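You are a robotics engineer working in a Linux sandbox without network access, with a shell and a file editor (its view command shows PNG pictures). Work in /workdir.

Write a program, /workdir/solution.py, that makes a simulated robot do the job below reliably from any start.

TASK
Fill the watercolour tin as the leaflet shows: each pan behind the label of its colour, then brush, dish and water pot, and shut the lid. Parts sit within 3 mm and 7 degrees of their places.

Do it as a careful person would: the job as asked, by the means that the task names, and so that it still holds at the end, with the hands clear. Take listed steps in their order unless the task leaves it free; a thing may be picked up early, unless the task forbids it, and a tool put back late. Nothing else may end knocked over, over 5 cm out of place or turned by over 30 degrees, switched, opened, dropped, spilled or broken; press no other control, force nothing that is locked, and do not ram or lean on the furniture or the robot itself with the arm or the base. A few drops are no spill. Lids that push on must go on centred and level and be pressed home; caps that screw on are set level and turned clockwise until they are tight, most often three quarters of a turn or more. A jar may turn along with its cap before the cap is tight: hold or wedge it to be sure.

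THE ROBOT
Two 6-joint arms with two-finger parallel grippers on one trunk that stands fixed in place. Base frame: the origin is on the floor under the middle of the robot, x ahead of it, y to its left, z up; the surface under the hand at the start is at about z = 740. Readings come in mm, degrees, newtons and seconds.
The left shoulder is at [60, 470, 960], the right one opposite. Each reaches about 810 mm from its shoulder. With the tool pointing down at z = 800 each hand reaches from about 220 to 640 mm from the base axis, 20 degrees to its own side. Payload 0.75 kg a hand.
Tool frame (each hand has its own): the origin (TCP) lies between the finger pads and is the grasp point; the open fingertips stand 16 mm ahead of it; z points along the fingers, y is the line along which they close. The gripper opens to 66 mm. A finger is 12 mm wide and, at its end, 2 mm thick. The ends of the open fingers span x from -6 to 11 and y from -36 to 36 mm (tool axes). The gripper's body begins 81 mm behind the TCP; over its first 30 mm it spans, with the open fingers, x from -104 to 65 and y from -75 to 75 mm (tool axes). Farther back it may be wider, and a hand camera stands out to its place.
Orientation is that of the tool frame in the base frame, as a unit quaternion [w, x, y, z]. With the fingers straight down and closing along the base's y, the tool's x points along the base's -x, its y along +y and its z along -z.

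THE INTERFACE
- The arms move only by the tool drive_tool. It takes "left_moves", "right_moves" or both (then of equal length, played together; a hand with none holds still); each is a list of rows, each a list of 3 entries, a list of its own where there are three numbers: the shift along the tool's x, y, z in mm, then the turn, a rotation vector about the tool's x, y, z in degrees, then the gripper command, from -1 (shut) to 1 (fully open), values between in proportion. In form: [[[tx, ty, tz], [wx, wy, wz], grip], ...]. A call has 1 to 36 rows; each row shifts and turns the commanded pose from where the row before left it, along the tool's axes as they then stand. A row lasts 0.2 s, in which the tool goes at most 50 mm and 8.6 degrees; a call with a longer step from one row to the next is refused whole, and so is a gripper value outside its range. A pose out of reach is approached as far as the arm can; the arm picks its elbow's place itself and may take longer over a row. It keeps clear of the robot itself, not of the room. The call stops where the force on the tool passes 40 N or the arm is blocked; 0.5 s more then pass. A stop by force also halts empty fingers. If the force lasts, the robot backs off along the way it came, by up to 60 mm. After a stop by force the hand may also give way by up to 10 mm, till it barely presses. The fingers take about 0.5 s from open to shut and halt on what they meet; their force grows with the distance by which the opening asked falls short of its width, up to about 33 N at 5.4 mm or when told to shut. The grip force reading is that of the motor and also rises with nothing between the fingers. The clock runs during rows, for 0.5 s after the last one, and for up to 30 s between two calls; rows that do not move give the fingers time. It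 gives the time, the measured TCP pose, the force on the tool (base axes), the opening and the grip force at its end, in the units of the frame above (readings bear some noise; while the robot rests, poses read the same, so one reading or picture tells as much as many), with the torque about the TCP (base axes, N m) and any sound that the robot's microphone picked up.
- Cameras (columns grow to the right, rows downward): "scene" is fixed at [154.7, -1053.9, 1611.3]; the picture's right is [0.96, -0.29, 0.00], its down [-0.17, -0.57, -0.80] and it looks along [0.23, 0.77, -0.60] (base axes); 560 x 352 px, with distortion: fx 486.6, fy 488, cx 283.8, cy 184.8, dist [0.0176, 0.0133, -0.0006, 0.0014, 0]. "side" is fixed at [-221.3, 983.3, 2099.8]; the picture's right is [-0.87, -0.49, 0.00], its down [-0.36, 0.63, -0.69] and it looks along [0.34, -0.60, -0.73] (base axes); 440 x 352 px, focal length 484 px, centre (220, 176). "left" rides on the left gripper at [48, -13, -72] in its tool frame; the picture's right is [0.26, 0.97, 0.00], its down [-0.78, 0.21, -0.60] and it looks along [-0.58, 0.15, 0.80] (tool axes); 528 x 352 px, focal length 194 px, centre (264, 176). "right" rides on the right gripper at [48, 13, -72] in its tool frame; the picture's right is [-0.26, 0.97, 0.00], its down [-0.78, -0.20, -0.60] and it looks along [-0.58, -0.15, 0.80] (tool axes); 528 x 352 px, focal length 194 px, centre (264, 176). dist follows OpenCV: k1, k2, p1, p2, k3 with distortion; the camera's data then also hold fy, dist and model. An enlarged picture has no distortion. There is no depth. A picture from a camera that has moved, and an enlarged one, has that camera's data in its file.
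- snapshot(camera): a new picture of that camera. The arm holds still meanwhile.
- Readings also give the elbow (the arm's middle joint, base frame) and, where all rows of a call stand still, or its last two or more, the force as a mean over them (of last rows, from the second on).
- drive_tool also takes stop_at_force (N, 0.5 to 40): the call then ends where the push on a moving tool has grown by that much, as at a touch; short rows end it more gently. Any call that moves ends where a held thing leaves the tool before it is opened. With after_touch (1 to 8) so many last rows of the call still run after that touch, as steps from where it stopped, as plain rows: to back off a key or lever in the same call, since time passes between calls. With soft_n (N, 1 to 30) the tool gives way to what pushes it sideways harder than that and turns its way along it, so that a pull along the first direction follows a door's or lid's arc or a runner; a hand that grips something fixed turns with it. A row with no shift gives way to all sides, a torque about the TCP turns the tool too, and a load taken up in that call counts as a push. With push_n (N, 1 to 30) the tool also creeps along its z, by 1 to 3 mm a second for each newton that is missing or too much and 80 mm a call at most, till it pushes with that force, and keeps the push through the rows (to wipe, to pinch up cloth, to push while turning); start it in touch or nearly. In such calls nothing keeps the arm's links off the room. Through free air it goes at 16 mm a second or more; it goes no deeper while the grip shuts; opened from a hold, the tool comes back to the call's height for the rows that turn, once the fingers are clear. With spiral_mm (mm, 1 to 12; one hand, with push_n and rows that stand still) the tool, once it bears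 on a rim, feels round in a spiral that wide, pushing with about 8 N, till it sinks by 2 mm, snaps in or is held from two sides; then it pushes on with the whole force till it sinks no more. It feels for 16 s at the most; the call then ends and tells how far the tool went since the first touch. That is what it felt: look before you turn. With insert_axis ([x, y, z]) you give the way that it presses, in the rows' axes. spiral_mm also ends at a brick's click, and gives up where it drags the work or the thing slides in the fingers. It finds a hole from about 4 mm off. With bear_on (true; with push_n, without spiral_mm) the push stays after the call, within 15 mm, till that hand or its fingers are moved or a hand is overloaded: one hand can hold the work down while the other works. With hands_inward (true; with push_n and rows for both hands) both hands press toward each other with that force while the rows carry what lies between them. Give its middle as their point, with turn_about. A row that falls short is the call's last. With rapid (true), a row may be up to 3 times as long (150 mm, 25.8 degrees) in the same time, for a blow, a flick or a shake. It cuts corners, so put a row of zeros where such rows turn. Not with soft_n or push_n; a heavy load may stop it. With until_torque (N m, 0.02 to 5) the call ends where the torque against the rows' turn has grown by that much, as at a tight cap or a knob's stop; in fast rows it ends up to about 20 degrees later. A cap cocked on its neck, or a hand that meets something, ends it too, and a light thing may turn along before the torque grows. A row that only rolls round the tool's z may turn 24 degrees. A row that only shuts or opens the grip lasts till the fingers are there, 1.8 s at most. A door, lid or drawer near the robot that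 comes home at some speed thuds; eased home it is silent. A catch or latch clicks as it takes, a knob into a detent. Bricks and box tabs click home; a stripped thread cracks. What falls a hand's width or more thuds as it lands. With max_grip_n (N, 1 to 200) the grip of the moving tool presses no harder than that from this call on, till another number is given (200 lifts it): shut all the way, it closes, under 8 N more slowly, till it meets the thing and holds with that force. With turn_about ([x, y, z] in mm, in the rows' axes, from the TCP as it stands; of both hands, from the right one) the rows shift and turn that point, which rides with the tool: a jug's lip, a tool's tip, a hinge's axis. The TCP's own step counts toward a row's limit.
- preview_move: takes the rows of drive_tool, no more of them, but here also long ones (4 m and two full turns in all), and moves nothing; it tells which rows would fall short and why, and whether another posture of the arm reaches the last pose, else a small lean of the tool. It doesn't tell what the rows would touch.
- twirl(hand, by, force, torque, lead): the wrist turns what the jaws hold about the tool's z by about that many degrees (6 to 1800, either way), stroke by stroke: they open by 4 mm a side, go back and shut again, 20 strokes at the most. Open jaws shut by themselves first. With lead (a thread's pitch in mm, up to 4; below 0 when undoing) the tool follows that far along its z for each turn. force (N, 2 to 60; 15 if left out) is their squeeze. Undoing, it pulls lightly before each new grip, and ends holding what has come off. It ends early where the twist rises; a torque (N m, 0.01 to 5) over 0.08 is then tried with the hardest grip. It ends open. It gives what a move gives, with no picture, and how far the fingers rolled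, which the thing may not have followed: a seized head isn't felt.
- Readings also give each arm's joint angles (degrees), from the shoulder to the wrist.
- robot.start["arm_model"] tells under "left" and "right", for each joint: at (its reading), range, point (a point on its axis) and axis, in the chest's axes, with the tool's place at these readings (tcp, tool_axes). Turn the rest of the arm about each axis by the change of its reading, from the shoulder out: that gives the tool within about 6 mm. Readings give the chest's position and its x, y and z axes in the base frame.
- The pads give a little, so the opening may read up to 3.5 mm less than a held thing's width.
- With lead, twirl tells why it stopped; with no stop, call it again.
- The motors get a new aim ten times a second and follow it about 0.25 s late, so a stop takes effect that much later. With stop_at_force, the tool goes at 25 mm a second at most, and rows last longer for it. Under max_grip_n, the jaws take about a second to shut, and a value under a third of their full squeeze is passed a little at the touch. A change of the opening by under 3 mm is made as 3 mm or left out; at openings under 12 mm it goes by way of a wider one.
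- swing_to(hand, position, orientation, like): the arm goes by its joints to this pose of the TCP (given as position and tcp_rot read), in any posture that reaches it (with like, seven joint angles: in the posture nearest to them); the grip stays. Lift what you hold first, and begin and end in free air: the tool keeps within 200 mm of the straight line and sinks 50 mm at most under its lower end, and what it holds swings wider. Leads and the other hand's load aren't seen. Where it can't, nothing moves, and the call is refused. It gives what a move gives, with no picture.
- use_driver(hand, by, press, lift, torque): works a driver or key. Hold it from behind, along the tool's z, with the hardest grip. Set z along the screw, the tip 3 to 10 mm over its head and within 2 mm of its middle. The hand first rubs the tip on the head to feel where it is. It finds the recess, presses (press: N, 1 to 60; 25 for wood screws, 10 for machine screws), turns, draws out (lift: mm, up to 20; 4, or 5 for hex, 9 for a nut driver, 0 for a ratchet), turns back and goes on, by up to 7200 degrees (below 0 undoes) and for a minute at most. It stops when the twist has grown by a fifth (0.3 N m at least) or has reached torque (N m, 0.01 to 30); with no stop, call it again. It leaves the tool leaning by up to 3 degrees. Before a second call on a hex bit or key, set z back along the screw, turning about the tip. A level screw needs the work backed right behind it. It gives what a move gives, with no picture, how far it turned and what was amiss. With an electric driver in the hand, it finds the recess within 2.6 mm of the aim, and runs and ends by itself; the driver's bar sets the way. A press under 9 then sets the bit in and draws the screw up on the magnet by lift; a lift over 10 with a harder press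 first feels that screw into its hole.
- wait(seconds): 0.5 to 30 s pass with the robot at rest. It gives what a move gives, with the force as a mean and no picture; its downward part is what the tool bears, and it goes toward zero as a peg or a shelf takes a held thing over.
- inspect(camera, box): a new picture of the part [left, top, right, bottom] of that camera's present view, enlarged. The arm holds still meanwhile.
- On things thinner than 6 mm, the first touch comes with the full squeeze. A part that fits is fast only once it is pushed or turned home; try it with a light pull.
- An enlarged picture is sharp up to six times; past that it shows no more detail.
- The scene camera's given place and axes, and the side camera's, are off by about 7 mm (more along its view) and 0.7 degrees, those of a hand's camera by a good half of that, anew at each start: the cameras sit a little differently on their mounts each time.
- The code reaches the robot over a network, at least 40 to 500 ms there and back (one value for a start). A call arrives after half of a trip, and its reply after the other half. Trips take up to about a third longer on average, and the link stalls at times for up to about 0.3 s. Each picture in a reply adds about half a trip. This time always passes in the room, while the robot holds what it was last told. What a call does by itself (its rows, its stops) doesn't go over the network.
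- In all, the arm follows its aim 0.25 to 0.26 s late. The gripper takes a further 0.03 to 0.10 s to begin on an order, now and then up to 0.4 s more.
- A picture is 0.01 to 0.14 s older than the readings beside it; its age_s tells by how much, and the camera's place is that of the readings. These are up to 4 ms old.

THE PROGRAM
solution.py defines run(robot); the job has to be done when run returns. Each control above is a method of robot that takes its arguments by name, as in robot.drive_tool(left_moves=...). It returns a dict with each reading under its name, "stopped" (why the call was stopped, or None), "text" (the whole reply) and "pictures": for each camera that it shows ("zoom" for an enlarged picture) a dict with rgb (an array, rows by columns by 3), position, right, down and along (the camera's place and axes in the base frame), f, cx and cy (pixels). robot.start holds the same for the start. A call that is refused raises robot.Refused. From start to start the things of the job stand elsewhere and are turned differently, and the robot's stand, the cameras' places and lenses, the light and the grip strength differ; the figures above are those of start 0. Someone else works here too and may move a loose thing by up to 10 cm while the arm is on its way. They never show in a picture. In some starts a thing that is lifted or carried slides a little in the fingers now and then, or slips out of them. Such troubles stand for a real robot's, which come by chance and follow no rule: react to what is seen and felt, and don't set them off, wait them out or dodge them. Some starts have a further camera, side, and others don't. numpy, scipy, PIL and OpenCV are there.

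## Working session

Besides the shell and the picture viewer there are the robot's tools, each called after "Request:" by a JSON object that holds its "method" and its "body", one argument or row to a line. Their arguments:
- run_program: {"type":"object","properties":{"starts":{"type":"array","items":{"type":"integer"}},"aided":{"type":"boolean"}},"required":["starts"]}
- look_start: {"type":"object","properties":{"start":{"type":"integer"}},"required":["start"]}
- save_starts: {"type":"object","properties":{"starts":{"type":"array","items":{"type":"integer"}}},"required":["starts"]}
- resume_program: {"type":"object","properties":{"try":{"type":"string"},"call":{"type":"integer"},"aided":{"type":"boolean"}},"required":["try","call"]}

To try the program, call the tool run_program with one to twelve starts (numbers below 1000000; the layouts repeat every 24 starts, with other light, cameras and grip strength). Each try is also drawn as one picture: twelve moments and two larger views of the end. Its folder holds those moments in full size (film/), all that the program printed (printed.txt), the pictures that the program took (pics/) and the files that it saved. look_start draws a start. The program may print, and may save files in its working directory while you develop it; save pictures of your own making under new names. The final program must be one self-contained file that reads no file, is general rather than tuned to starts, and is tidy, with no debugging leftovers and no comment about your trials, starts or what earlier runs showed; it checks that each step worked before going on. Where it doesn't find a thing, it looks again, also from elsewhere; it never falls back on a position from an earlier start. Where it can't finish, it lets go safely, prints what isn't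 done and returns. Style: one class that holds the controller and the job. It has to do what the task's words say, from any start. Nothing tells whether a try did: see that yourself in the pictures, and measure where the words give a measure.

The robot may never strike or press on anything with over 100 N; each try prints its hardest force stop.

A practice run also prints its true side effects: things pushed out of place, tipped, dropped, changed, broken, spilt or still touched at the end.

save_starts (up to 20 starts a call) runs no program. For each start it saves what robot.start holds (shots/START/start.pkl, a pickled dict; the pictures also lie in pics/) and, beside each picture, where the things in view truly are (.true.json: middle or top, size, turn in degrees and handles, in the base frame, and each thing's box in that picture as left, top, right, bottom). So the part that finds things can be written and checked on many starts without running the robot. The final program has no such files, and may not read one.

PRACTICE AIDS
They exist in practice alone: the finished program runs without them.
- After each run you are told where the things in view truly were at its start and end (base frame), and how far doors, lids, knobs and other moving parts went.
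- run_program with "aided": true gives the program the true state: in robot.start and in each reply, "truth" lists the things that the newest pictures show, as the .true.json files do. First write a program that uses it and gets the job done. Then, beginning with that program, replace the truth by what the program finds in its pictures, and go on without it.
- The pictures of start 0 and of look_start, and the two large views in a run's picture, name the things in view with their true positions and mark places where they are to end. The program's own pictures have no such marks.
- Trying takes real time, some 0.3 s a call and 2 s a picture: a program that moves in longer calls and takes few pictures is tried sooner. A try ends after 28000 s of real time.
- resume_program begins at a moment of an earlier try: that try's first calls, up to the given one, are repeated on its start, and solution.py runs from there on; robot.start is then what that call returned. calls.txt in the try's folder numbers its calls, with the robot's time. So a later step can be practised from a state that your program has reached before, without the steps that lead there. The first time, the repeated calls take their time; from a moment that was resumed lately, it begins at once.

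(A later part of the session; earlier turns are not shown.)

```bash
cd /workdir; ls; wc -l job.py; sed -n 1,420p job.py
```

```text
__pycache__
an1.py
an2.py
an3.py
bfit2.pkl
bfit2.py
bfit3.py
bfit4.py
brush.py
brushev.py
brushfit.py
brushfit2.py
bx.py
calls.py
cams.py
colev.py
colev2.py
d148.py
det.py
det2.py
dev
devbase.py
devrun.py
drops.py
dry.py
dz.py
e1.py
ed.py
fing0.py
fing1.py
fing2.py
forkreach.py
forksim.py
holdan.py
hv.py
ins.py
job.py
lagan.py
lagan2.py
ld.py
lib.py
mkdata.py
mkseat.py
mkseat2.py
model0.py
model1.py
mont.py
pan0.py
pan1.py
pics
plot.py
reach.py
replan.py
runs
s0.txt
s1.txt
scale.py
scanev.py
seat.pkl
seat1.pkl
seat1.py
seat2.py
seat3.pkl
seat3.py
seat4.py
shots
show.py
slides5.py
slips.py
slips2.py
slips3.py
slips4.py
solution.py
start0
stress.py
summ.py
t1.py
t_lid.py
tab.py
tin0.py
tinall.py
tinan.py
tindata.pkl
tinre.py
top.py
v1.py
v2.py
v3.py
v4.py
v5.py
vis.py
zoom.py
1345 job.py
"""Fills the watercolour tin with its ten pans, brush, dish and water pot, and shuts the lid.

Poses are 4 x 4 matrices in mm and degrees. A hand's frame lies between its fingertips, a part's in the middle
of its top, and the tin's in the middle of its insert, with x along the rows and y toward the hinge.
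An edge model is an array of rows: a point, the edge's direction there, and the direction to its brighter side.
"""
from itertools import product
from types import SimpleNamespace

import cv2
import numpy as np
from numpy.linalg import inv, norm
from scipy.optimize import least_squares, linear_sum_assignment
from scipy.spatial.transform import Rotation


def turn(vector):
    return Rotation.from_rotvec(np.radians(vector)).as_matrix()


def turn_of(matrix):
    return np.degrees(Rotation.from_matrix(matrix[:3, :3]).as_rotvec())


def frame(place=(0, 0, 0), rotation=None):
    pose = np.eye(4)
    pose[:3, 3] = place
    if rotation is not None:
        pose[:3, :3] = rotation
    return pose


def frames(vectors):
    """Poses from rows of three turns and three shifts."""
    poses = np.tile(np.eye(4), (len(vectors), 1, 1))
    poses[:, :3, :3], poses[:, :3, 3] = turn(vectors[:, :3]), vectors[:, 3:]
    return poses


def level(place, yaw):
    return frame(place, turn([0, 0, yaw]))


def yaw_of(pose):
    return np.degrees(np.arctan2(pose[1, 0], pose[0, 0]))


def tilt_of(pose):
    return np.degrees(np.arccos(min(abs(pose[2, 2]), 1)))


def raised(pose, height):
    return frame([0, 0, height]) @ pose


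def carry(pose, points):
    return np.asarray(points, float) @ pose[:3, :3].T + pose[:3, 3]


def carry_edges(pose, edges):
    return np.hstack([carry(pose, edges[:, :3]), edges[:, 3:6] @ pose[:3, :3].T, edges[:, 6:] @ pose[:3, :3].T])


def gap(a, b):
    return norm(a[:3, 3] - b[:3, 3]), norm(turn_of(inv(a) @ b))


def blend(a, b, share):
    return frame(a[:3, 3] + share * (b[:3, 3] - a[:3, 3]), a[:3, :3] @ turn(share * turn_of(inv(a) @ b)))


def between(a, b, step, angle=8.):
    count = int(max(np.array(gap(a, b)) / [step, angle])) + 1
    return [blend(a, b, (k + 1) / count) for k in range(count)]


def pointing_down(yaw, lean=0, roll=0):
    """A hand's rotation; it leans toward the side of its camera and rolls toward a finger."""
    return turn([0, 0, yaw]) @ turn([roll, 0, 0]) @ np.diag([-1., 1, -1]) @ turn([0, -lean, 0])


def lattice(xs, ys, zs):
    return np.array(list(product(xs, ys, zs)), float)


def corners(length, width, height):
    return lattice((-length / 2, length / 2), (-width / 2, width / 2), (0, -height))


def distance_to_box(points, pose, size):
    beyond = np.abs(carry(inv(pose), points) + [0, 0, size[2] / 2]) - np.array(size) / 2
    return (norm(beyond.clip(0), axis=1) + beyond.max(1).clip(None, 0)).min()


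def line(a, b, bright, count, margin=.1):
    a, b = np.array(a, float), np.array(b, float)
    points = a + np.linspace(margin, 1 - margin, count)[:, None] * (b - a)
    return np.hstack([points, np.tile(np.r_[(b - a) / norm(b - a), bright], (count, 1))])


def rectangle(x, y, length, width, out, counts=(10, 6), margin=.12):
    a, b = length / 2, width / 2
    return np.vstack([edge for s in (-1, 1) for edge in (
        line([x - a, y + s * b, 0], [x + a, y + s * b, 0], [0, s * out, 0], counts[0], margin),
        line([x + s * a, y - b, 0], [x + s * a, y + b, 0], [s * out, 0, 0], counts[1], 1.4 * margin))])


def circle(x, y, radius, count=36):
    a = np.arange(count) * 2 * np.pi / count
    c, s, zero = np.cos(a), np.sin(a), 0 * a
    return np.c_[x + radius * c, y + radius * s, zero, -s, c, zero, c, s, zero]


def wall_edges(eye):
    edges = rectangle(0, 0, 258.6, 154.6, -1, (50, 40), .03)
    slant = ((eye - edges[:, :3]) * edges[:, 6:]).sum(1) / eye[2]
    edges[slant < 0, 2] = 3.7
    return edges[slant < 1]


def pot_edges(eye):
    edges = circle(0, 0, 16, 96)
    edges[edges[:, 6:8] @ eye[:2] > 16, 2] = -5
    return edges


def brush_edges(eye):
    """The outline of the barrel, which shows a pixel too small, and the two ends of the ferrule."""
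    around = np.arctan2(eye[1], eye[2] + 6)
    edges = []
    for s in (-1, 1):
        out = np.array([0, s * np.cos(around), -s * np.sin(around)])
        edges.append(line(6 * out + [-60, 0, -6], 6 * out + [36, 0, -6], out, 40, .06))
    for x, radius, bright, count in ((-60.5, 5.2, -1, 20), (35.8, 5.1, 1, 14), (46.4, 2.85, -1, 30)):
        a = around + np.linspace(-.9, .9, count) + np.pi * (eye[0] < x < 0)
        c, s, zero = np.cos(a), np.sin(a), 0 * a
        edges.append(np.c_[zero + x, radius * s, radius * c - 6, zero, c, -s, zero + bright, zero, zero])
    edges = np.vstack(edges)
    edges[:100, :3] -= edges[:100, 6:] * norm(edges[:100, :3] - eye, axis=1)[:, None] / 310
    return edges


def face_edges(eye):
    """The balloons on the lid and its outline, in the frame of its hinge, without the front with the catch."""
    edges = [carry_edges(frame([x, y, FACE]), circle(0, 0, 14, 16) * [1, 1.15, 1, 1, 1, 1, -1, -1, 1])
             for x, y in BALLOONS]
    for height, out in ((FACE, 1), (2, -1)):
        ring = carry_edges(frame([0, -79.5, height]), rectangle(0, 0, 260.4, 156.6, 1, (30, 30), .05))
        sight, ring[:, 8] = eye - ring[:, :3], out
        outline = ((sight * ring[:, 6:])[:, :2].sum(1) > 0) != (sight[:, 2] * out > 0)
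        edges.append(ring[outline & (ring[:, 7] >= 0)])
    return np.vstack(edges)


def sample(image, pixels):
    flat = (pixels.reshape(-1, 2) - .5).astype('f4')
    padded = np.concatenate([flat, np.zeros((4096 - len(flat) % 4096, 2), 'f4')]).reshape(-1, 4096, 2)
    values = cv2.remap(image, padded, None, cv2.INTER_LINEAR, borderValue=(np.nan,) * 4)
    return values.reshape((-1,) + image.shape[2:])[:len(flat)].reshape(pixels.shape[:-1] + image.shape[2:])


def chroma(rgb):
    log = np.log(np.asarray(rgb, 'f4') + 15)
    return np.stack([log[..., 0] - log[..., 1], log[..., 2] - (log[..., 0] + log[..., 1]) / 2], -1)


def colour_misfit(seen, paint):
    """How badly a paint explains a seen colour, allowing for shade and for bluish glare."""
    light, glare = np.meshgrid(np.geomspace(.2, 3, 40), np.linspace(0, 1, 50) ** 2.5)
    shown = 255 * (light[..., None] * (np.array(paint) / 255) ** 2.2 + glare[..., None] * [.88, 1, 1.13]) ** (1 / 2.2)
    return (norm(shown - seen, axis=2) + 18 * glare + 8 * np.abs(np.log(light))).min()


TABLE, BOARD, INSERT, TRAVEL, OVER_LID = 740., 749., 750.3, 790., 940.
REACH, RESERVE = 585., 6.
TIPS = frame([3.9, 0, 14.4])
JOINTS = [0, 1, 3, 4, 5, 6]
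FINGER = np.array([[x, y, -z] for z, y, back, front in (
    (-1.6, 0, -5, 5), (-1.6, 2, -5, 5), (7, 5, -7, 6), (14, 8, -10, 8), (25, 13, -15, 10), (45, 23, -24, 14))
    for x in (back, 0, front)], float)
FINGER_BLOCKS = (((5, 0, 0), (-5, 0, 0), (5, 2, 0), (14, 23, -45), (14, 0, -45), (-24, 3, -50), (-24, 30, -50)),
                 [*lattice((-120, 6), (10, 58), (-52, -70)), (6, 18, -40), (6, 56, -40)])
BODY = np.vstack([lattice((-32, 0, 32), range(-75, 76, 15), (-95, -125)),
                  lattice(range(-104, -32, 15), range(-40, 41, 20), (-95, -125)),
                  lattice((35, 50, 65), range(-30, 31, 15), (-80, -110))])

COLOURS = dict(blue=(31, 62, 152), teal=(16, 130, 126), green=(52, 130, 46), brown=(82, 49, 28), white=(190, 192, 192),
               yellow=(178, 152, 10), orange=(184, 81, 14), red=(148, 29, 33), pink=(177, 88, 126),
               purple=(89, 47, 131))
WELLS = {name: ((i % 5 - 2) * 50.9, (-1.8, -46.8)[i // 5]) for i, name in enumerate(COLOURS)}
SLOTS = dict(WELLS, brush=(-60.1, 51.8), dish=(42.1, 51.8), pot=(99.2, 51.8))
TIN_EDGES = np.vstack([rectangle(x, y, 48.2, 29.2, 1) for x, y in WELLS.values()]
                      + [rectangle(x, y - 22.57, 45.7, 10.87, 1, (10, 2), .2)
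                         for name, (x, y) in WELLS.items() if name != 'white']
                      + [rectangle(*SLOTS['brush'], 122.6, 12.9, 1, (20, 3), .15),
                         rectangle(*SLOTS['dish'], 45.2, 35.3, 1, margin=.2), circle(*SLOTS['pot'], 16.5)])
TIN_PAINT = np.array(
    [[x + dx, y - 22.57 + dy, 0, *COLOURS[name]] for name, (x, y) in WELLS.items()
     for dx in (-19, -14, 14, 19) for dy in (-3, 3)]
    + [[x + dx, y + dy, 0, 200, 200, 200] for x, y in WELLS.values()
       for dx, dy in ((-14, -15.5), (14, -15.5), (25.4, -22.5), (25.4, 0))]
    + [[x, y, 0, 200, 200, 200] for x in range(-120, 121, 20) for y in (20, 30, 72)], float)
TIN_WALLS = ([(frame([0, y, 3.7]), (264, 3, 14)) for y in (-78, 78)]
             + [(frame([x, 0, 3.7]), (3, 159, 14)) for x in (-130.5, 130.5)])
HINGE, FACE = (0, 79, 3.7), 16
LID_OPEN, LID_RAISED, LID_SIZE = 135, 66, (264, 166, 17.5)
BALLOONS = {(-73.4, -48.2): (200, 62, 72), (-36.7, -56): (230, 115, 65), (0, -48.2): (215, 185, 50),
            (36.7, -56): (50, 145, 150), (73.4, -48.2): (215, 105, 155)}
LID_PAINT = np.array(
    [[x + dx, y + dy, FACE, *paint] for (x, y), paint in BALLOONS.items() for dx in (-5, 5) for dy in (-7, 7)]
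    + [[x, y, FACE, 75, 65, 72] for x in range(-110, 111, 44) for y in (-135, -100, -17)])
FORKS = ((105, 60, 8), (80, 60, 8), (105, 48, 8), (105, 60, -10), (105, 48, -10), (80, 60, 20), (60, 60, 20),
         (60, 60, 28), (105, 40, -20))
RIM = rectangle(0, 0, 47.35, 28.2, -1, (20, 12)), rectangle(0, 0, 44.9, 25.75, 1, (20, 12))
HALF_TURNS = [level((0, 0, 0), yaw) for yaw in (0, 180)]
QUARTER_TURNS = [level((0, 0, 0), yaw) for yaw in (0, 180, 90, 270)]
ALL_TURNS = [level((0, 0, 0), yaw) for yaw in range(0, 360, 30)]
ROLLS = [frame([0, 0, -6], turn([roll, 0, 0])) @ frame([0, 0, 6]) for roll in (0, 10, -10, 20, -20, 30, -30)]

# top: usual height when loose; seat: height of the top over the insert when home; grip: where the fingertips go;
# sides: the ways it can be taken; alike: the turns that leave it looking the same; patch: where its colour shows.
PAN = SimpleNamespace(
    size=(47, 28, 14), top=BOARD + 12, seat=7.7, grip=(0, 0, -7.5), alike=HALF_TURNS, period=180,
    sides=QUARTER_TURNS + [frame([x, 0, 0]) @ side for x in (-10, 10) for side in HALF_TURNS],
    free=np.ones(6), edges=lambda eye: np.vstack(RIM), tone=lambda rgb: rgb.min(2),
    patch=lattice(range(-16, 17, 4), (-8, 0, 8), (-1,)))
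PALE_PAN = SimpleNamespace(**dict(vars(PAN), edges=lambda eye: RIM[0]))
DISH = SimpleNamespace(
    size=(44, 34.4, 15), top=BOARD + 13, seat=7, grip=(0, 0, -7.5), sides=QUARTER_TURNS, alike=HALF_TURNS,
    period=180, free=np.ones(6), edges=lambda eye: rectangle(0, 0, 44.3, 34.5, -1, (28, 20), .15),
    tone=lambda rgb: (rgb @ [-.7, 0, 1] + 60).clip(0), patch=lattice(range(-18, 19, 4), (-13, 0, 13), (0,)))
POT = SimpleNamespace(
    size=(32, 32, 19), top=BOARD + 17, seat=12.2, grip=(0, 0, -8), sides=ALL_TURNS, alike=ALL_TURNS, period=1,
    free=np.array([1, 1, 0, 1, 1, 1]), edges=pot_edges, tone=lambda rgb: rgb.max(2),
    patch=lattice(range(-9, 10, 3), (-9, 0, 9), (0,)))
BRUSH = SimpleNamespace(
    size=(120, 12, 12), top=BOARD + 16, seat=8.7, grip=(-4, 0, -8), alike=ROLLS, period=360, edges=brush_edges,
    sides=[roll @ level([-7, 0, 0], yaw) for roll in ROLLS[:5] for yaw in (0, 180)],
    free=np.array([0, 1, 1, 1, 1, 1]), tone=lambda rgb: 150 * (rgb[..., 1] + 8.) / (rgb[..., 0] + 8.),
    patch=lattice(range(-50, 31, 8), (-2, 0, 2), (-1,)))
REVERSED = level([-24.6, 0, 0], 180)
# In the leaflet's order: the back row, the front row, then the rest.
PARTS = ([(name, PAN, paint) for name, paint in COLOURS.items()]
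         + [('brush', BRUSH, (100, 42, 48)), ('dish', DISH, (76, 105, 125)), ('pot', POT, (62, 66, 70))])


class Trouble(Exception):
    """A step did not work out."""


class Job:
    def __init__(self, robot):
        self.robot = robot
        self.random = np.random.default_rng(0)
        self.arms = [self.make_arm(name, side) for name, side in (('left', 1), ('right', -1))]
        self.arm = self.arms[1]
        self.tin = level([450, -30, INSERT], -90)
        self.surveyed = self.mat = None
        self.lid_angle = LID_OPEN
        self.ready = self.full = self.pressed = self.shut = False
        self.parts = [SimpleNamespace(name=name, kind=kind, paint=paint, slot=frame([*SLOTS[name], kind.seat]),
                                      pose=None, colour=None, last=None, rest=None, misses=[], seated=False, relays=0,
                                      tries=0)
                      for name, kind, paint in PARTS]

    # Kinematics

    def make_arm(self, name, side):
        start = self.robot.start
        model, chest = start['arm_model'][name], np.array(start['chest position'])
        axes = np.array(model['axis'])[JOINTS]
        arm = SimpleNamespace(
            name=name, side=side, axes=axes / norm(axes, axis=1)[:, None],
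            points=np.array(model['point'])[JOINTS] + chest, zero=np.array(model['at'])[JOINTS],
            limits=np.array(model['range'])[JOINTS],
            home=frame(model['tcp'] + chest, Rotation.from_matrix(np.array(model['tool_axes']).T).as_matrix()),
            base=np.eye(4), offset=np.zeros(6), white=np.full(3, 200.), grip=1., part=None, hold=None, parked=False,
            lag=np.array([[.1, 1., .85, .12, .2, .2], [-.1, -.3, -.15, -.12, -.2, -.2]]))
        self.read(arm, start)
        picture = start['pictures'][name]
        axes = Rotation.from_matrix(np.c_[picture['right'], picture['down'], picture['along']]).as_matrix()
        arm.eye = inv(arm.tool @ TIPS) @ frame(picture['position'], axes)
        return arm

    @staticmethod
    def forward(arm, joints):
        pose, columns = np.eye(4), []
        for axis, point, spin in zip(arm.axes, arm.points, turn(arm.axes * (joints - arm.zero)[:, None])):
            columns.append((pose[:3, :3] @ axis, carry(pose, point)))
            pose = pose @ frame(point - spin @ point, spin)
        pose = pose @ arm.home
        axes, points = np.array(columns).transpose(1, 0, 2)
        return pose, np.vstack([np.radians(np.cross(axes, pose[:3, 3] - points)).T, axes.T])

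    def inverse(self, arm, tool, joints):
        for _ in range(40):
            pose, jacobian = self.forward(arm, joints)
            error = np.r_[tool[:3, 3] - pose[:3, 3], turn_of(tool @ inv(pose))]
            if norm(error) < .003:
                return joints
            step = np.linalg.solve(jacobian.T @ jacobian + 1e-3 * np.eye(6), jacobian.T @ error)
            joints = joints + step * min(1, 20 / np.abs(step).max())
        raise Trouble('a pose is out of reach')

    def hand(self, arm, joints=None):
        """Where the fingertips truly are at these joint readings."""
        return arm.base @ self.forward(arm, (arm.joints if joints is None else joints) + arm.offset)[0] @ TIPS

    def joints_for(self, arm, hand, near=None):
        if near is None:
            towards = hand[:3, 3] - arm.points[1]
            waist = -arm.side * np.degrees(np.arctan2(towards[1], towards[0]))
            near = np.array([waist, 25, 70, 0, 75, (arm.side * yaw_of(hand) + waist) % 360 - 180])
        return self.inverse(arm, inv(arm.base) @ hand @ inv(TIPS), near + arm.offset) - arm.offset

    @staticmethod
    def wrist(arm, hand):
        """From the shoulder to the wrist."""
        return carry(hand, [0, 0, -200] - TIPS[:3, 3]) - carry(arm.base, arm.points[1])

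    def reaches(self, arm, hand, limit=REACH, margin=10):
        if not 260 < norm(self.wrist(arm, hand)) < limit:
            return False
        try:
            joints = self.joints_for(arm, hand)
        except Trouble:
            return False
        return joints[4] > 12 and min((joints - arm.limits[:, 0]).min(), (arm.limits[:, 1] - joints).min()) > margin

    def within_reach(self, arm, hand):
        wrist = self.wrist(arm, hand)
        share = np.sqrt(max((REACH + 8) ** 2 - wrist[2] ** 2, 0)) / norm(wrist[:2])
        return frame([*(wrist[:2] * min(share - 1, 0)), 0]) @ hand

    # Moving

    def read(self, arm, reply):
        arm.tool = frame(reply[arm.name + '_position'],
                         Rotation.from_quat(np.roll(reply[arm.name + '_tcp_rot'], -1)).as_matrix())
        arm.joints = self.inverse(arm, arm.tool, np.array(reply[arm.name + '_joint angles'])[JOINTS])
        arm.opening = reply[arm.name + '_opening']

    def anchor(self, arm):
        """Sets the commanded pose, which is not reported, to a known one."""
        quaternion = np.roll(Rotation.from_matrix(arm.tool[:3, :3]).as_quat(), 1)
        arm.command = arm.tool
        try:
            self.read(arm, self.robot.swing_to(hand=arm.name, position=arm.tool[:3, 3].tolist(),
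                                               orientation=quaternion.tolist(),
                                               like=np.insert(arm.joints, 2, 0).tolist()))
        except self.robot.Refused:
            self.read(arm, self.robot.wait(seconds=.5))

    def drive(self, arm, commands, rest=0):
        rows = []
        for command in commands:
            for pose in between(arm.command, command, 49, 8.5):
                step = inv(arm.command) @ pose
                rows.append([step[:3, 3].round(1).tolist(), turn_of(step).round(2).tolist(), arm.grip])
                arm.command = arm.command @ frame(rows[-1][0], turn(rows[-1][1]))
        rows += [[[0, 0, 0], [0, 0, 0], arm.grip]] * rest
        for first in range(0, len(rows), 36):
            reply = self.robot.drive_tool(**{arm.name + '_moves': rows[first:first + 36]})
            self.read(arm, reply)
            if reply['stopped']:
                raise Trouble('the %s arm was stopped: %s' % (arm.name, reply['stopped']))

    def aim(self, arm, joints, way):
        """The command that brings the joints there against sag and friction, moving each the given way."""
        wrist = self.wrist(arm, self.hand(arm, joints))
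        backward, forward = arm.lag + np.outer([.0029, .0013], [0, norm(wrist[:2]), 0, 0, 0, 0])
        return self.forward(arm, joints - (backward + forward) / 2 - way * (forward - backward) / 2)[0]

    def move(self, arm, *goals, step=35.):
        pose, joints, commands = self.hand(arm), arm.joints, []
        for goal in goals:
            for pose in between(pose, goal, step):
                wanted = self.joints_for(arm, pose, joints)
                way, joints = np.clip((wanted - joints) / .2, -1, 1), wanted
                commands.append(self.aim(arm, joints, way))
        self.drive(arm, commands + [commands[-1], self.aim(arm, joints, 0)])
        if gap(self.hand(arm), pose)[0] > 25:
            raise Trouble('the %s arm did not arrive' % arm.name)

    def ease(self, arm, goal, learn=.3, brief=False):
        """A short, exact move that ends slowly, or a brief one that keeps up its push. Returns its miss."""
        joints = self.joints_for(arm, goal, arm.joints)
        way = np.clip((joints - arm.joints) / .04, -1, 1)
        start, end = arm.command, self.aim(arm, joints, way)
        count = 7 + int(gap(start, end)[0] / 15)
        shares = 1 - (1 - np.arange(1, count + 2).clip(0, count) / count) ** 2.5
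        self.drive(arm, between(start, end, 6) if brief else
                   [blend(start, end, share) for share in shares] + [self.aim(arm, joints, 0)])
        moved = np.flatnonzero(np.abs(way) == 1)
        arm.lag[(way[moved] > 0).astype(int), moved] += learn * (arm.joints - joints)[moved].clip(-.6, .6)
        return (self.hand(arm) - goal)[:3, 3]

    def lower(self, arm, goal, clear, last):
        """Steers the hand down to a last height over a pose, or till it meets something, which it cannot above clear.
        Returns the height left."""
        for _ in range(3):
            aim = height = (self.hand(arm) - goal)[2, 3]
            while height > last + .8 and height - aim < 4:
                aim = min(aim, height) - min(height - last, 2.5)
                height = aim + self.ease(arm, raised(goal, aim), .35 * (aim > clear), brief=True)[2]
            if height > last - 1:
                break
            self.ease(arm, raised(goal, last + .5))
        self.drive(arm, [self.aim(arm, arm.joints, 0)])
        return height

    def set_opening(self, arm, opening, rest=3):
        arm.grip = float(np.clip(opening / 33 - 1, -1, 1))
        self.drive(arm, [], rest)

    def hinge(self, angle):
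        return self.tin @ frame(HINGE, turn([-angle, 0, 0]))

    def lid(self, angle):
        """The middle of the lid's outer face."""
```

```bash
cd /workdir; sed -n 420,880p job.py
```

```text
        """The middle of the lid's outer face."""
        return self.hinge(angle) @ frame([0, -LID_SIZE[1] / 2, LID_SIZE[2]])

    @staticmethod
    def hull(hand, opening):
        finger = FINGER + [0, opening / 2, 0]
        return carry(hand, np.vstack([finger, finger * [1, -1, 1], BODY]))

    def travel(self, arm, goal):
        """Goes to a pose as low as the open lid allows, so that a part that slips has not far to fall."""
        self.engage(arm)
        start = self.hand(arm)
        spin = self.hand(arm, (arm.joints + self.joints_for(arm, goal)) / 2)[:3, :3]
        routes = []
        for height, detour in ((0, 0), (0, 60), (50, 0), (50, 60), (110, 0), (150, 60)):
            first, last = (raised(pose, max(TRAVEL + height - pose[2, 3], 0)) for pose in (start, goal))
            middle = frame((first + last)[:3, 3] / 2 - detour * self.tin[:3, 1], spin)
            route = [self.within_reach(arm, pose) for pose in (first, middle, last)] + [goal]
            room = min(self.room_by_lid(arm, pose) for a, b in zip(route[:2], route[1:]) for pose in between(a, b, 15))
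            routes.append((min(room, 25, self.room_by_lid(arm, goal) - 1), -len(routes), route))
        self.move(arm, *max(routes)[2])

    def room_by_lid(self, arm, hand):
        points = self.hull(hand, arm.opening)
        if arm.part:
            points = np.vstack([points, carry(hand @ arm.hold, corners(*arm.part.kind.size))])
        return distance_to_box(points, self.lid(self.lid_angle), LID_SIZE)

    def engage(self, arm):
        for other in self.arms:
            if other is not arm and not other.parked:
                self.park(other)
        self.arm, arm.parked = arm, False

    def park(self, arm):
        self.arm = arm
        start, goal = self.hand(arm), frame([330, 450 * arm.side, 960], pointing_down(0))
        first = self.within_reach(arm, raised(start, max(900 - start[2, 3], 0)))
        spin = self.hand(arm, (arm.joints + self.joints_for(arm, goal)) / 2)[:3, :3]
        self.move(arm, first, self.within_reach(arm, frame((first + goal)[:3, 3] / 2, spin)), goal)
        arm.parked = True

    def nearest_arm(self, place):
        return min(self.arms, key=lambda arm: norm(place - arm.points[1]))

    # Pictures

    def look(self, arm, points=None, zoom=2.):
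        if points is None:
            picture = self.robot.snapshot(camera=arm.name)['pictures'][arm.name]
        else:
            whole = self.robot.start['pictures'][arm.name]
            size = np.array(whole['rgb'].shape[1::-1])
            seen = carry(inv(self.hand(arm) @ arm.eye), points)
            pixels = seen[:, :2] / seen[:, 2:] * whole['f']
            middle = (pixels.min(0) + pixels.max(0) + size) / 2
            corner = np.clip(middle - size / zoom / 2, 0, size - size / zoom)
            box = np.r_[corner, corner + size / zoom].round().astype(int).tolist()
            picture = self.robot.inspect(camera=arm.name, box=box)['pictures']['zoom']
        hand = self.hand(arm)
        return SimpleNamespace(rgb=picture['rgb'], f=picture['f'], centre=np.array([picture['cx'], picture['cy']]),
                               hand=hand, camera=hand @ arm.eye, opening=arm.opening, white=arm.white)

    def look_at(self, arm, kind, pose, zoom=2.):
        return self.look(arm, carry(pose, corners(*kind.size)), 1.4 if kind is BRUSH else zoom)

    def look_from_above(self, arm, target, distance, yaw, zoom=None, least_lean=0):
        sight = arm.eye[:3, :3] @ [0, -.55, 1]
        axis = np.cross(target - arm.points[1], [0, 0, 1])
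        for lean in range(least_lean, 52, 3):
            rotation = turn(lean * axis / norm(axis)) @ pointing_down(yaw)
            pose = frame(target - rotation @ (arm.eye[:3, 3] + distance * sight / norm(sight)), rotation)
            if self.reaches(arm, pose, REACH - 10) and self.room_by_lid(arm, pose) > 15:
                self.engage(arm)
                if not arm.part:
                    arm.grip = 1.
                self.travel(arm, pose)
                return self.look(arm, [target] if zoom else None, zoom)
        return None

    @staticmethod
    def project(view, poses, points):
        poses = inv(view.camera) @ poses
        seen = np.asarray(points, float) @ np.swapaxes(poses[..., :3, :3], -1, -2) + poses[..., None, :3, 3]
        return seen[..., :2] / np.maximum(seen[..., 2:], 1) * view.f + view.centre

    def hidden(self, view, solids=(), holding=False):
        """The part of a picture that the fingers and the given solids cover."""
        solids, y = list(solids), view.opening / 2
        for s in (-1, 1):
            if not holding or s * carry(inv(view.hand), view.camera[:3, 3])[1] > y:
                solids += [(view.hand, (np.array(block) + [0, y, 0]) * [1, s, 1]) for block in FINGER_BLOCKS]
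        mask = np.zeros(view.rgb.shape[:2], 'u1')
        for pose, points in solids:
            outline = cv2.convexHull(self.project(view, pose, points).clip(-9999, 9999).astype('i4'))
            cv2.fillConvexPoly(mask, outline, 1)
        return mask > 0

    @staticmethod
    def tone(view, kind=PAN):
        return cv2.GaussianBlur(kind.tone(view.rgb).astype('f4'), (0, 0), .7)

    def colours_at(self, view, pose, points):
        image = (view.rgb * 200. / view.white).astype('f4')
        image[self.hidden(view)] = np.nan
        return sample(image, self.project(view, pose, points))

    def colour_of(self, view, kind, pose):
        """The colour of a part where it has least glare, or None if too little of it shows."""
        seen = self.colours_at(view, pose, kind.patch)
        seen = seen[np.isfinite(seen).all(1)]
        if len(seen) < len(kind.patch) / 3:
            return None
        return np.median(seen[np.argsort(seen.min(1))[:len(seen) // 2]], 0)

    def in_sight(self, view, mask, pose, edges):
        return edges[sample(mask.astype('f4'), self.project(view, pose, edges[:, :3])) == 0]

    def find_edges(self, view, image, pose, edges, reach):
        at, ahead, aside = (self.project(view, pose, edges[:, :3] + .1 * d) for d in (0, edges[:, 3:6], edges[:, 6:]))
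        along = (ahead - at) / (norm(ahead - at, axis=1)[:, None] + 1e-9)
        normal = along[:, ::-1] * [-1, 1]
        normal *= np.sign(((aside - at) * normal).sum(1))[:, None]
        steps = np.arange(-reach - 1.5, reach + 1.6, .5)
        across = at[:, None] + steps[:, None] * normal[:, None]
        profile = sum(sample(image, across + k * along[:, None]) for k in (-1.5, -.5, .5, 1.5)) / 4
        seen = np.isfinite(profile).all(1)
        profile = np.nan_to_num(profile)
        rise = profile[:, 4:] - profile[:, :-4]
        contrast = (rise / ((profile[:, 4:] + profile[:, :-4]) / 2 + 10))[:, 1:-1]
        peak = (rise[:, 1:-1] >= rise[:, :-2]) & (rise[:, 1:-1] > rise[:, 2:]) & (contrast > .035)
        score = peak * np.sqrt(contrast.clip(0, .35)) * np.exp(-.5 * (steps[3:-3] / reach) ** 2)
        best, rows = score.argmax(1), np.arange(len(edges))
        a, b, c = (rise[rows, best + k] for k in range(3))
        shift = steps[best + 3] + .25 * (a - c) / np.minimum(a - 2 * b + c, -1e-6)
        return at + shift[:, None] * normal, normal, seen & (score[rows, best] > 0)

    def fit(self, view, image, guess, start, edges, reaches, spread):
        """Lays an edge model on a picture. Returns its pose and how many, and what share, of its points fit."""
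        if len(edges) < 12:
            return start, 0, 0.
        x = np.r_[turn_of(inv(guess) @ start), (inv(guess) @ start)[:3, 3]]
        for reach in reaches:
            at, normal, found = self.find_edges(view, image, guess @ frames(x[None])[0], edges, reach)
            for _ in range(8):
                pixels = self.project(view, guess @ frames(x + .01 * np.eye(7, 6, -1)), edges[found, :3])
                misses, *nudged = ((pixels - at[found]) * normal[found]).sum(2)
                slopes = (nudged - misses) / .01
                weighted = slopes / (1 + (misses / max(reach / 5, .4)) ** 2)
                x -= np.linalg.solve(weighted @ slopes.T + np.diag(spread ** -2.), weighted @ misses + x / spread ** 2)
        hits = int((np.abs(misses) < 1.3).sum())
        return guess @ frames(x[None])[0], hits, hits / len(edges)

    def contrast(self, view, image, poses, edges, width):
        bright, dark = (sample(image, self.project(view, poses, edges[:, :3] + s * width * edges[:, 6:]))
                        for s in (1, -1))
        return np.nan_to_num(np.log((bright + 10) / (dark + 10)).clip(-.4, .4)).mean(1)

    def search(self, score, pose, spread, count, pull=0.):
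        """The best scoring pose around a guess, with a pull toward it; spread gives three turns and three shifts."""
        xs = self.random.normal(size=(count, 6)) * spread
        xs[0] = 0
        for k in range(9):
            scores = np.concatenate([score(pose @ frames(xs[i:i + 4000])) for i in range(0, len(xs), 4000)])
            scores = scores - pull * ((xs / np.maximum(spread, .01)) ** 2).sum(1)
            best = xs[np.argsort(-scores)[:25]]
            noise = self.random.normal(size=(400, 6)) * np.minimum(spread, [4, 4, 4, 10, 10, 10]) * .5 * .72 ** k
            xs = np.vstack([best, best[self.random.integers(0, 25, 400)] + noise])
        return pose @ frames(best)[0], scores.max()

    def match(self, view, kind, guess, spread, pivot=None, guide=slice(None)):
        """The pose of a part near a guess and the share of its edges that fit. A held part turns about the pivot."""
        image, mask = self.tone(view, kind), self.hidden(view, holding=pivot is not None)
        spread = np.array(spread) * (kind.free if pivot is None else 1) + .01
        pivot = guess if pivot is None else pivot
        edges = carry_edges(inv(pivot) @ guess, kind.edges(carry(inv(guess), view.camera[:3, 3])))
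        masked = np.where(mask, np.nan, image)
        pose, _ = self.search(lambda poses: self.contrast(view, masked, poses, edges[guide], .6), pivot, spread,
                              int(2000 + 200 * spread[3] ** 2))
        pose, hits, share = self.fit(view, image, pivot, pose, self.in_sight(view, mask, pose, edges), (4, 3, 2),
                                     spread / 3)
        return pose @ inv(pivot) @ guess, share * (hits >= 40)

    def see_part(self, view, kind, least, enough, *trials):
        """The pose of a part by the best of several matches, each with a handicap, or None if none fits."""
        best = least, None
        for handicap, *trial in trials:
            if best[0] < enough:
                pose, share = self.match(view, kind, *trial)
                best = max(best, (share - handicap, pose), key=lambda fit: fit[0])
        return best[1]

    def see_seat(self, view, part):
        """The pose of a part at its slot, or None, and how much better it shows as home than as caught on the rim."""
        kind, slot, mask = part.kind, self.tin @ part.slot, self.hidden(view)
        image, depth, play = self.tone(view, kind), kind.size[2] - kind.seat, 4 if kind is POT else 1.2
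        masked, edges = np.where(mask, np.nan, image), kind.edges(carry(inv(slot), view.camera[:3, 3]))
        rests = [(np.eye(4), [.4, .4, .7, .7, .7, .5]), (frame([0, 0, depth]), [.5, .5, 2, play, play, .5])]
        for side in ALL_TURNS if kind is POT else QUARTER_TURNS:
            slope = turn([0, -np.degrees(depth / (self.width(kind, side @ QUARTER_TURNS[2]) - 3)), 0])
            rests.append((side @ frame([1.5, 0, depth / 2], slope) @ inv(side), [1, 1, 1.5, 1.3, 1.3, .5]))
        home, *others = (self.search(lambda poses: self.contrast(view, masked, poses, edges, .6), slot @ rest,
                                     np.array(spread), int(1000 * max(spread)), .004) for rest, spread in rests)
        caught = max(others, key=lambda fit: fit[1])
        margin = home[1] - caught[1] + .025 * (kind is POT)
        pose, least = (home[0], .58) if margin > -.015 else (caught[0], .72)
        _, hits, share = self.fit(view, image, pose, pose, self.in_sight(view, mask, pose, edges), (2,), np.full(6, .2))
        return pose if hits >= 40 and share > least else None, margin

    def bristles(self, view, pose):
        """How clearly the step from ferrule to bristles shows, which alone tells the ends of the brush apart."""
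        edges = brush_edges(carry(inv(pose), view.camera[:3, 3]))[-30:]
        return self.contrast(view, np.where(self.hidden(view), np.nan, self.tone(view, BRUSH)), pose[None], edges, 3)[0]

    def paint_match(self, view, image, poses, paint):
        seen = sample(image, self.project(view, poses, paint[:, :3]))
        valid, wanted = np.isfinite(seen[..., :1]), chroma(paint[:, 3:] + 25)
        count = valid.sum(1, keepdims=True) + 1e-3
        seen = np.nan_to_num(seen)
        a = (seen - seen.sum(1, keepdims=True) / count) * valid
        b = (wanted - (wanted * valid).sum(1, keepdims=True) / count) * valid
        match = (a * b).sum((1, 2)) / np.sqrt((a * a).sum((1, 2)) * (b * b).sum((1, 2)) + 9)
        return match * (count[:, 0, 0] / len(wanted)) ** .1

    def tin_edges(self, view, tin, solids):
        """The edges of the tin, and of the pans in it, that a picture shows."""
        seated = [part for part in self.parts if part.seated]
        covered = [*solids] + [(tin @ part.slot, corners(*part.kind.size[:2], part.kind.seat)) for part in seated]
        low = np.vstack([TIN_EDGES, wall_edges(carry(inv(tin), view.camera[:3, 3]))])
        rims = np.vstack([low[:0]] + [carry_edges(part.rest, RIM[part.name != 'white'][::2]) for part in seated
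                                      if part.kind is PAN])
        masks = [cv2.dilate(self.hidden(view, things).astype('u1'), np.ones((5, 5))) for things in (covered, solids)]
        return np.vstack([self.in_sight(view, mask, tin, edges) for mask, edges in zip(masks, (low, rims))])

    def see_tin(self, view, tilt, yaw, shift, height, solids=()):
        """The pose of the tin, by the colours of its labels and then by its edges, or None if it is not there."""
        paint = np.vstack([TIN_PAINT] + [[[*point, *part.paint] for point in carry(part.slot, part.kind.patch[::4])]
                                         for part in self.parts if part.seated and part.kind is PAN])
        image, colours = self.tone(view), chroma(cv2.GaussianBlur(view.rgb, (0, 0), 1))
        colours[self.hidden(view, solids)] = np.nan
        below = carry(inv(self.tin), carry(view.camera, [0, 0, 60])) * [1, 0, 0] + [0, -20, 0]
        pivot = frame(below.clip(-100, 100))
        guess = level([*carry(self.tin, pivot[:3, 3])[:2], INSERT], yaw_of(self.tin))
        rough, match = self.search(lambda poses: self.paint_match(view, colours, poses @ inv(pivot), paint), guess,
                                   np.array([tilt, tilt, yaw, shift, shift, height]), int(2500 + 10 * shift ** 2))

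        def edges_at(pose):
            return carry_edges(inv(pivot), self.tin_edges(view, pose @ inv(pivot), solids))

        starts = []
        for start in (guess, rough):
            edges = edges_at(start)
            if len(edges) >= 30:
                edges = edges[::1 + len(edges) // 200]
                starts += [start, self.search(lambda poses: self.contrast(view, image, poses, edges, 1), start,
                                              np.array([tilt / 3, tilt / 3, 1.5, 3, 3, height / 2]), 4000)[0]]
        best = 0, None
        for start in starts:
            edges = edges_at(start)
            pose, hits, share = self.fit(view, image, guess, start, edges, (5, 3, 2),
                                         np.array([tilt, tilt, 25, 50, 50, height]) / 3)
            painted, away = self.paint_match(view, colours, pose[None] @ inv(pivot), paint), gap(pose, guess)[0]
            if hits >= 30 and (share > .55 and painted > max(.6, .8 * match) or share > .8 and away < 6 and match < .8):
                score = share + 2 * self.contrast(view, image, pose[None], edges, 1)[0]
                best = max(best, (score - .02 * min(away / shift, 3) ** 2, pose @ inv(pivot)), key=lambda fit: fit[0])
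        return best[1]

    def see_lid(self, view):
        """How far the lid stands open, by how far its white inner side reaches; leaning forward, that is shaded."""
        for angle in range(LID_OPEN, 80, -10):
            seen = self.colours_at(view, self.hinge(angle), lattice(range(-100, 101, 20), range(-146, -40, 8), (10,)))
            if (seen.min(1) > 140).sum() > 5 * (seen.min(1) <= 140).sum():
                return angle
        return LID_RAISED

    def see_face(self, view):
        """The pose of the hinge by the picture on the lid, or None if that does not show."""
        colours = chroma(cv2.GaussianBlur(view.rgb, (0, 0), 1))
        colours[self.hidden(view)] = np.nan
        best = .8, None
        for angle in (0, 25, 45):
            hinge = frame(HINGE, turn([-angle, 0, 0]))
            tin, match = self.search(lambda poses: self.paint_match(view, colours, poses @ hinge, LID_PAINT),
                                     level([*self.tin[:2, 3], INSERT], yaw_of(self.tin)),
                                     np.array([0, 0, 9, 40, 40, 0]), 20000)
            pose = tin @ hinge
            for reaches in ((10, 7, 5), (5, 3, 2)):
                edges = self.in_sight(view, self.hidden(view), pose, face_edges(carry(inv(pose), view.camera[:3, 3])))
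                pose, _, share = self.fit(view, self.tone(view, POT), tin @ hinge, pose, edges, reaches,
                                          np.array([10, .3, 5, 15, 15, 15]))
            best = max(best, (share * (match > .7), pose), key=lambda fit: fit[0])
        return best[1]

    def candidates(self, view, kind, middle, count):
        """The places in a picture where the outline of a kind of part fits best, with their scores."""
        steps = np.arange(-220., 221)
        grid = np.stack([*np.meshgrid(middle[0] + steps, middle[1] + steps), np.full((441, 441), kind.top)], -1)
        image = np.where(self.hidden(view), np.nan, np.log(self.tone(view, kind) + 10))
        slopes = np.nan_to_num(np.gradient(sample(image, self.project(view, np.eye(4), grid))))
        slopes /= np.hypot(norm(slopes, axis=0), .06)
        best, yaws = np.zeros(grid.shape[:2]), np.zeros(grid.shape[:2])
        edges, half = kind.edges(np.array([0, 0, 300.])), int(kind.size[0] * .6)
        for yaw in range(0, kind.period, 3):
            spin = turn([0, 0, yaw])
            columns, rows = (edges[:, :3] @ spin.T + half).round().astype(int).T[:2]
            kernels = np.zeros((2, 2 * half + 1, 2 * half + 1), 'f4')
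            np.add.at(kernels, (slice(None), rows, columns), (edges[:, 6:] @ spin.T).T[1::-1] / len(edges))
            score = sum(cv2.filter2D(slope, -1, kernel) for slope, kernel in zip(slopes, kernels))
            yaws[score > best], best = yaw, np.maximum(best, score)
        for _ in range(count):
            row, column = np.unravel_index(best.argmax(), best.shape)
            yield level(grid[row, column], yaws[row, column]), best[row, column]
            cv2.circle(best, (int(column), int(row)), int(kind.size[0] / 2), 0, -1)

    # Calibration

    def calibrate_eye(self, arm):
        """Finds where the hand's camera sits by the fingertips that it shows."""
        view = self.look(arm, [self.hand(arm)[:3, 3]], 2.2)
        image, y = self.tone(view, POT), arm.opening / 2 - .26
        edges = np.vstack([edge for s in (-1, 1) for edge in (
            line([4.94, s * y, 0], [-4.94, s * y, 0], [0, -.7 * s, .7], 14),
            line([4.94, s * (y + 2), 0], [7.7, s * (y + 8.1), -14], [1, 0, .3], 14),
            line([-4.94, s * y, 0], [-9.84, s * (y + 1.33), -14], [-.5, -.85 * s, 0], 14))])
        pose, _ = self.search(lambda poses: self.contrast(view, image, poses, edges[::2], 1.2), view.hand,
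                              np.array([0, 0, 0, 7, 7, 7]), 20000)
        pose, hits, _ = self.fit(view, image, view.hand, pose, edges, (6, 4, 3, 2), np.array([.2, .2, .2, 25, 25, 25]))
        return hits, inv(pose) @ view.camera

    def calibrate_joints(self, arm, sightings):
        """Finds the errors of the joint readings that make all sightings agree on one level tin."""
        def misses(x):
            tin, out = level([x[6], x[7], INSERT + x[9]], x[8]), [x[:6] / 3.5, [x[9] / .5]]
            for joints, seen in sightings:
                pose = self.forward(arm, joints + x[:6])[0] @ TIPS
                error = inv(tin) @ pose @ seen
                out += [error[:3, 3], turn_of(error) / .3, (pose - self.forward(arm, joints)[0] @ TIPS)[:3, 3] / 12]
            return np.concatenate(out)

        tin = self.hand(arm, sightings[-1][0]) @ sightings[-1][1]
        x = least_squares(misses, np.r_[arm.offset, tin[:2, 3], yaw_of(tin), 0], loss='soft_l1').x
        arm.offset, self.tin = x[:6], level([x[6], x[7], INSERT], x[8])

    def grey_of(self, view, tin):
        """How the camera shows the neutral insert."""
        strip = lattice(range(-120, 121, 20), (20, 30), (0,))
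        return np.nanmedian(self.colours_at(view, tin, strip), 0) * view.white / 200

    def calibrate(self, arm):
        eyes = []
        for x, y in ((410, 0), (410, 130), (330, 260), (330, -60)):
            if max((hits for hits, _ in eyes), default=0) < 70:
                self.look_from_above(arm, np.array([x, y * arm.side, INSERT]), 330, 0)
                eyes.append(self.calibrate_eye(arm))
        hits, arm.eye = max(eyes, key=lambda eye: eye[0])
        if hits < 50:
            raise Trouble('the %s camera does not show the fingertips' % arm.name)
        for _ in range(3):
            view = self.survey_tin(arm)
            sightings = [(arm.joints, inv(view.hand) @ self.tin)]
            greys = [self.grey_of(view, self.tin)]
            self.calibrate_joints(arm, sightings)
            for x, distance, yaw, lean in ((60, 200, 90, 0), (10, 170, 90, 28), (60, 180, 45, 0)):
                view = self.look_from_above(arm, carry(self.tin, [-x * arm.side, -25, 0]), distance, -yaw * arm.side,
                                            least_lean=lean)
                if view:
                    tin = self.see_tin(view, 2, 3, 10, 6)
                    if tin is None or gap(tin, self.tin)[0] > 25:
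                        break
                    sightings.append((arm.joints, inv(view.hand) @ tin))
                    greys.append(self.grey_of(view, tin))
                    self.calibrate_joints(arm, sightings)
            else:
                arm.white = np.nanmedian(greys, 0)
                return
        raise Trouble('the tin does not keep still')

    def prepare(self):
        """Calibrates both arms, makes them agree on where the tin stands and finds the parts beside it."""
        tins = []
        for arm in self.arms[::-1]:
            arm.base = np.eye(4)
            self.calibrate(arm)
            tins.append(self.tin)
        for arm in self.arms[::-1] * 3:
            self.survey_tin(arm)
            seen = level([*self.tin[:2, 3], INSERT], yaw_of(self.tin))
            if gap(seen, tins[-2])[0] < 7:
                arm.base, self.tin = tins[-1] @ inv(seen), tins[-1]
                break
            tins.append(seen)
        self.survey_tin(arm)
        for side, x in product((arm.side, -arm.side), (390, 530)):
            self.scan_at(x, self.tin[1, 3] + 305 * side)
        self.ready = True

    # Finding things

    def survey_tin(self, arm):
        """Finds the tin from high above, wherever it stands, and keeps the picture of the mat around it."""
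        for x, y in ((0, 0), (90, 0), (0, 110), (0, -110), (-90, 0), (0, 220), (0, -220)):
            target = np.array([self.tin[0, 3] + x - 85, self.tin[1, 3] + y, INSERT])
            view = self.look_from_above(arm, target, 320, yaw_of(self.tin) + 90 - 15 * arm.side)
            hinge = self.see_face(view) if view and self.full else None
            if hinge is not None:
                self.lid_angle = -np.degrees(np.arctan2(hinge[2, 1], hinge[2, 2]))
                self.tin = level([*hinge[:2, 3], INSERT], yaw_of(hinge)) @ frame([0, -HINGE[1], 0])
                return view
            tin = self.see_tin(view, 2, 14, 60, 4, self.load(arm)) if view else None
            if tin is not None:
                self.tin, self.surveyed, self.mat = tin, tin, view
                self.lid_angle = self.see_lid(view) if self.full else LID_OPEN
                return view
        raise Trouble('the tin is not to be seen')

    def load(self, arm):
        return [(self.hand(arm) @ arm.hold, corners(*arm.part.kind.size))] if arm.part else []

    def over_tin(self, place, margin=0):
        x, y, _ = carry(inv(self.tin), place)
        return abs(x) < 135 + margin and -83 - margin < y < 200

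    @staticmethod
    def missed_at(part, pose):
        return any(gap(pose, miss)[0] < 18 for miss in part.misses)

    def may_lie_at(self, part, pose):
        """Empty wells look much like parts, so the tin is searched only for a part that was lost over it."""
        return not self.over_tin(pose[:3, 3]) or part.last is not None and self.over_tin(part.last, 50)

    def scan(self, view, middle):
        """Notes the loose parts that a picture shows."""
        loose = [part for part in self.parts if not part.seated]
        found = []
        for model, kind, count, least in ((PAN, PAN, 14, .42), (PALE_PAN, PAN, 20, .75), (DISH, DISH, 5, .72),
                                          (POT, POT, 4, .62), (BRUSH, BRUSH, 2, .62)):
            owners = [part for part in loose if part.kind is kind]
            for pose, score in self.candidates(view, model, middle, count) if owners else ():
                colour = self.colour_of(view, kind, pose) if score > least else None
                if colour is not None and any(colour_misfit(colour, part.paint) < 21 and self.may_lie_at(part, pose)
                                              for part in owners):
                    found.append(SimpleNamespace(kind=kind, pose=pose, colour=colour, trust=1.2, doubt=20 - 20 * score))
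        things, taken = [], [self.tin @ part.slot for part in self.parts if part.seated]
        for thing in sorted(found, key=lambda thing: thing.doubt):
            others = [other.pose for other in things] + taken * (thing.kind is not BRUSH)
            if all(norm((thing.pose - other)[:2, 3]) > 23 for other in others):
                things.append(thing)
        self.name_things(things)

    def name_things(self, things):
        """Gives each loose part the thing, newly seen or known, that has its colour."""
        loose, things = [part for part in self.parts if not part.seated], list(things)
        for part in loose:
            if part.pose is not None:
                same = [thing for thing in things if thing.kind is part.kind and gap(thing.pose, part.pose)[0] < 22]
                for thing in same:
                    thing.colour = min(thing.colour, part.colour, key=np.min)
                if not same:
                    things.append(SimpleNamespace(kind=part.kind, pose=part.pose, colour=part.colour, trust=1, doubt=6))
        costs = np.full((len(loose), len(things) + len(loose)), 50.)
        for (i, part), (k, thing) in product(enumerate(loose), enumerate(things)):
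```

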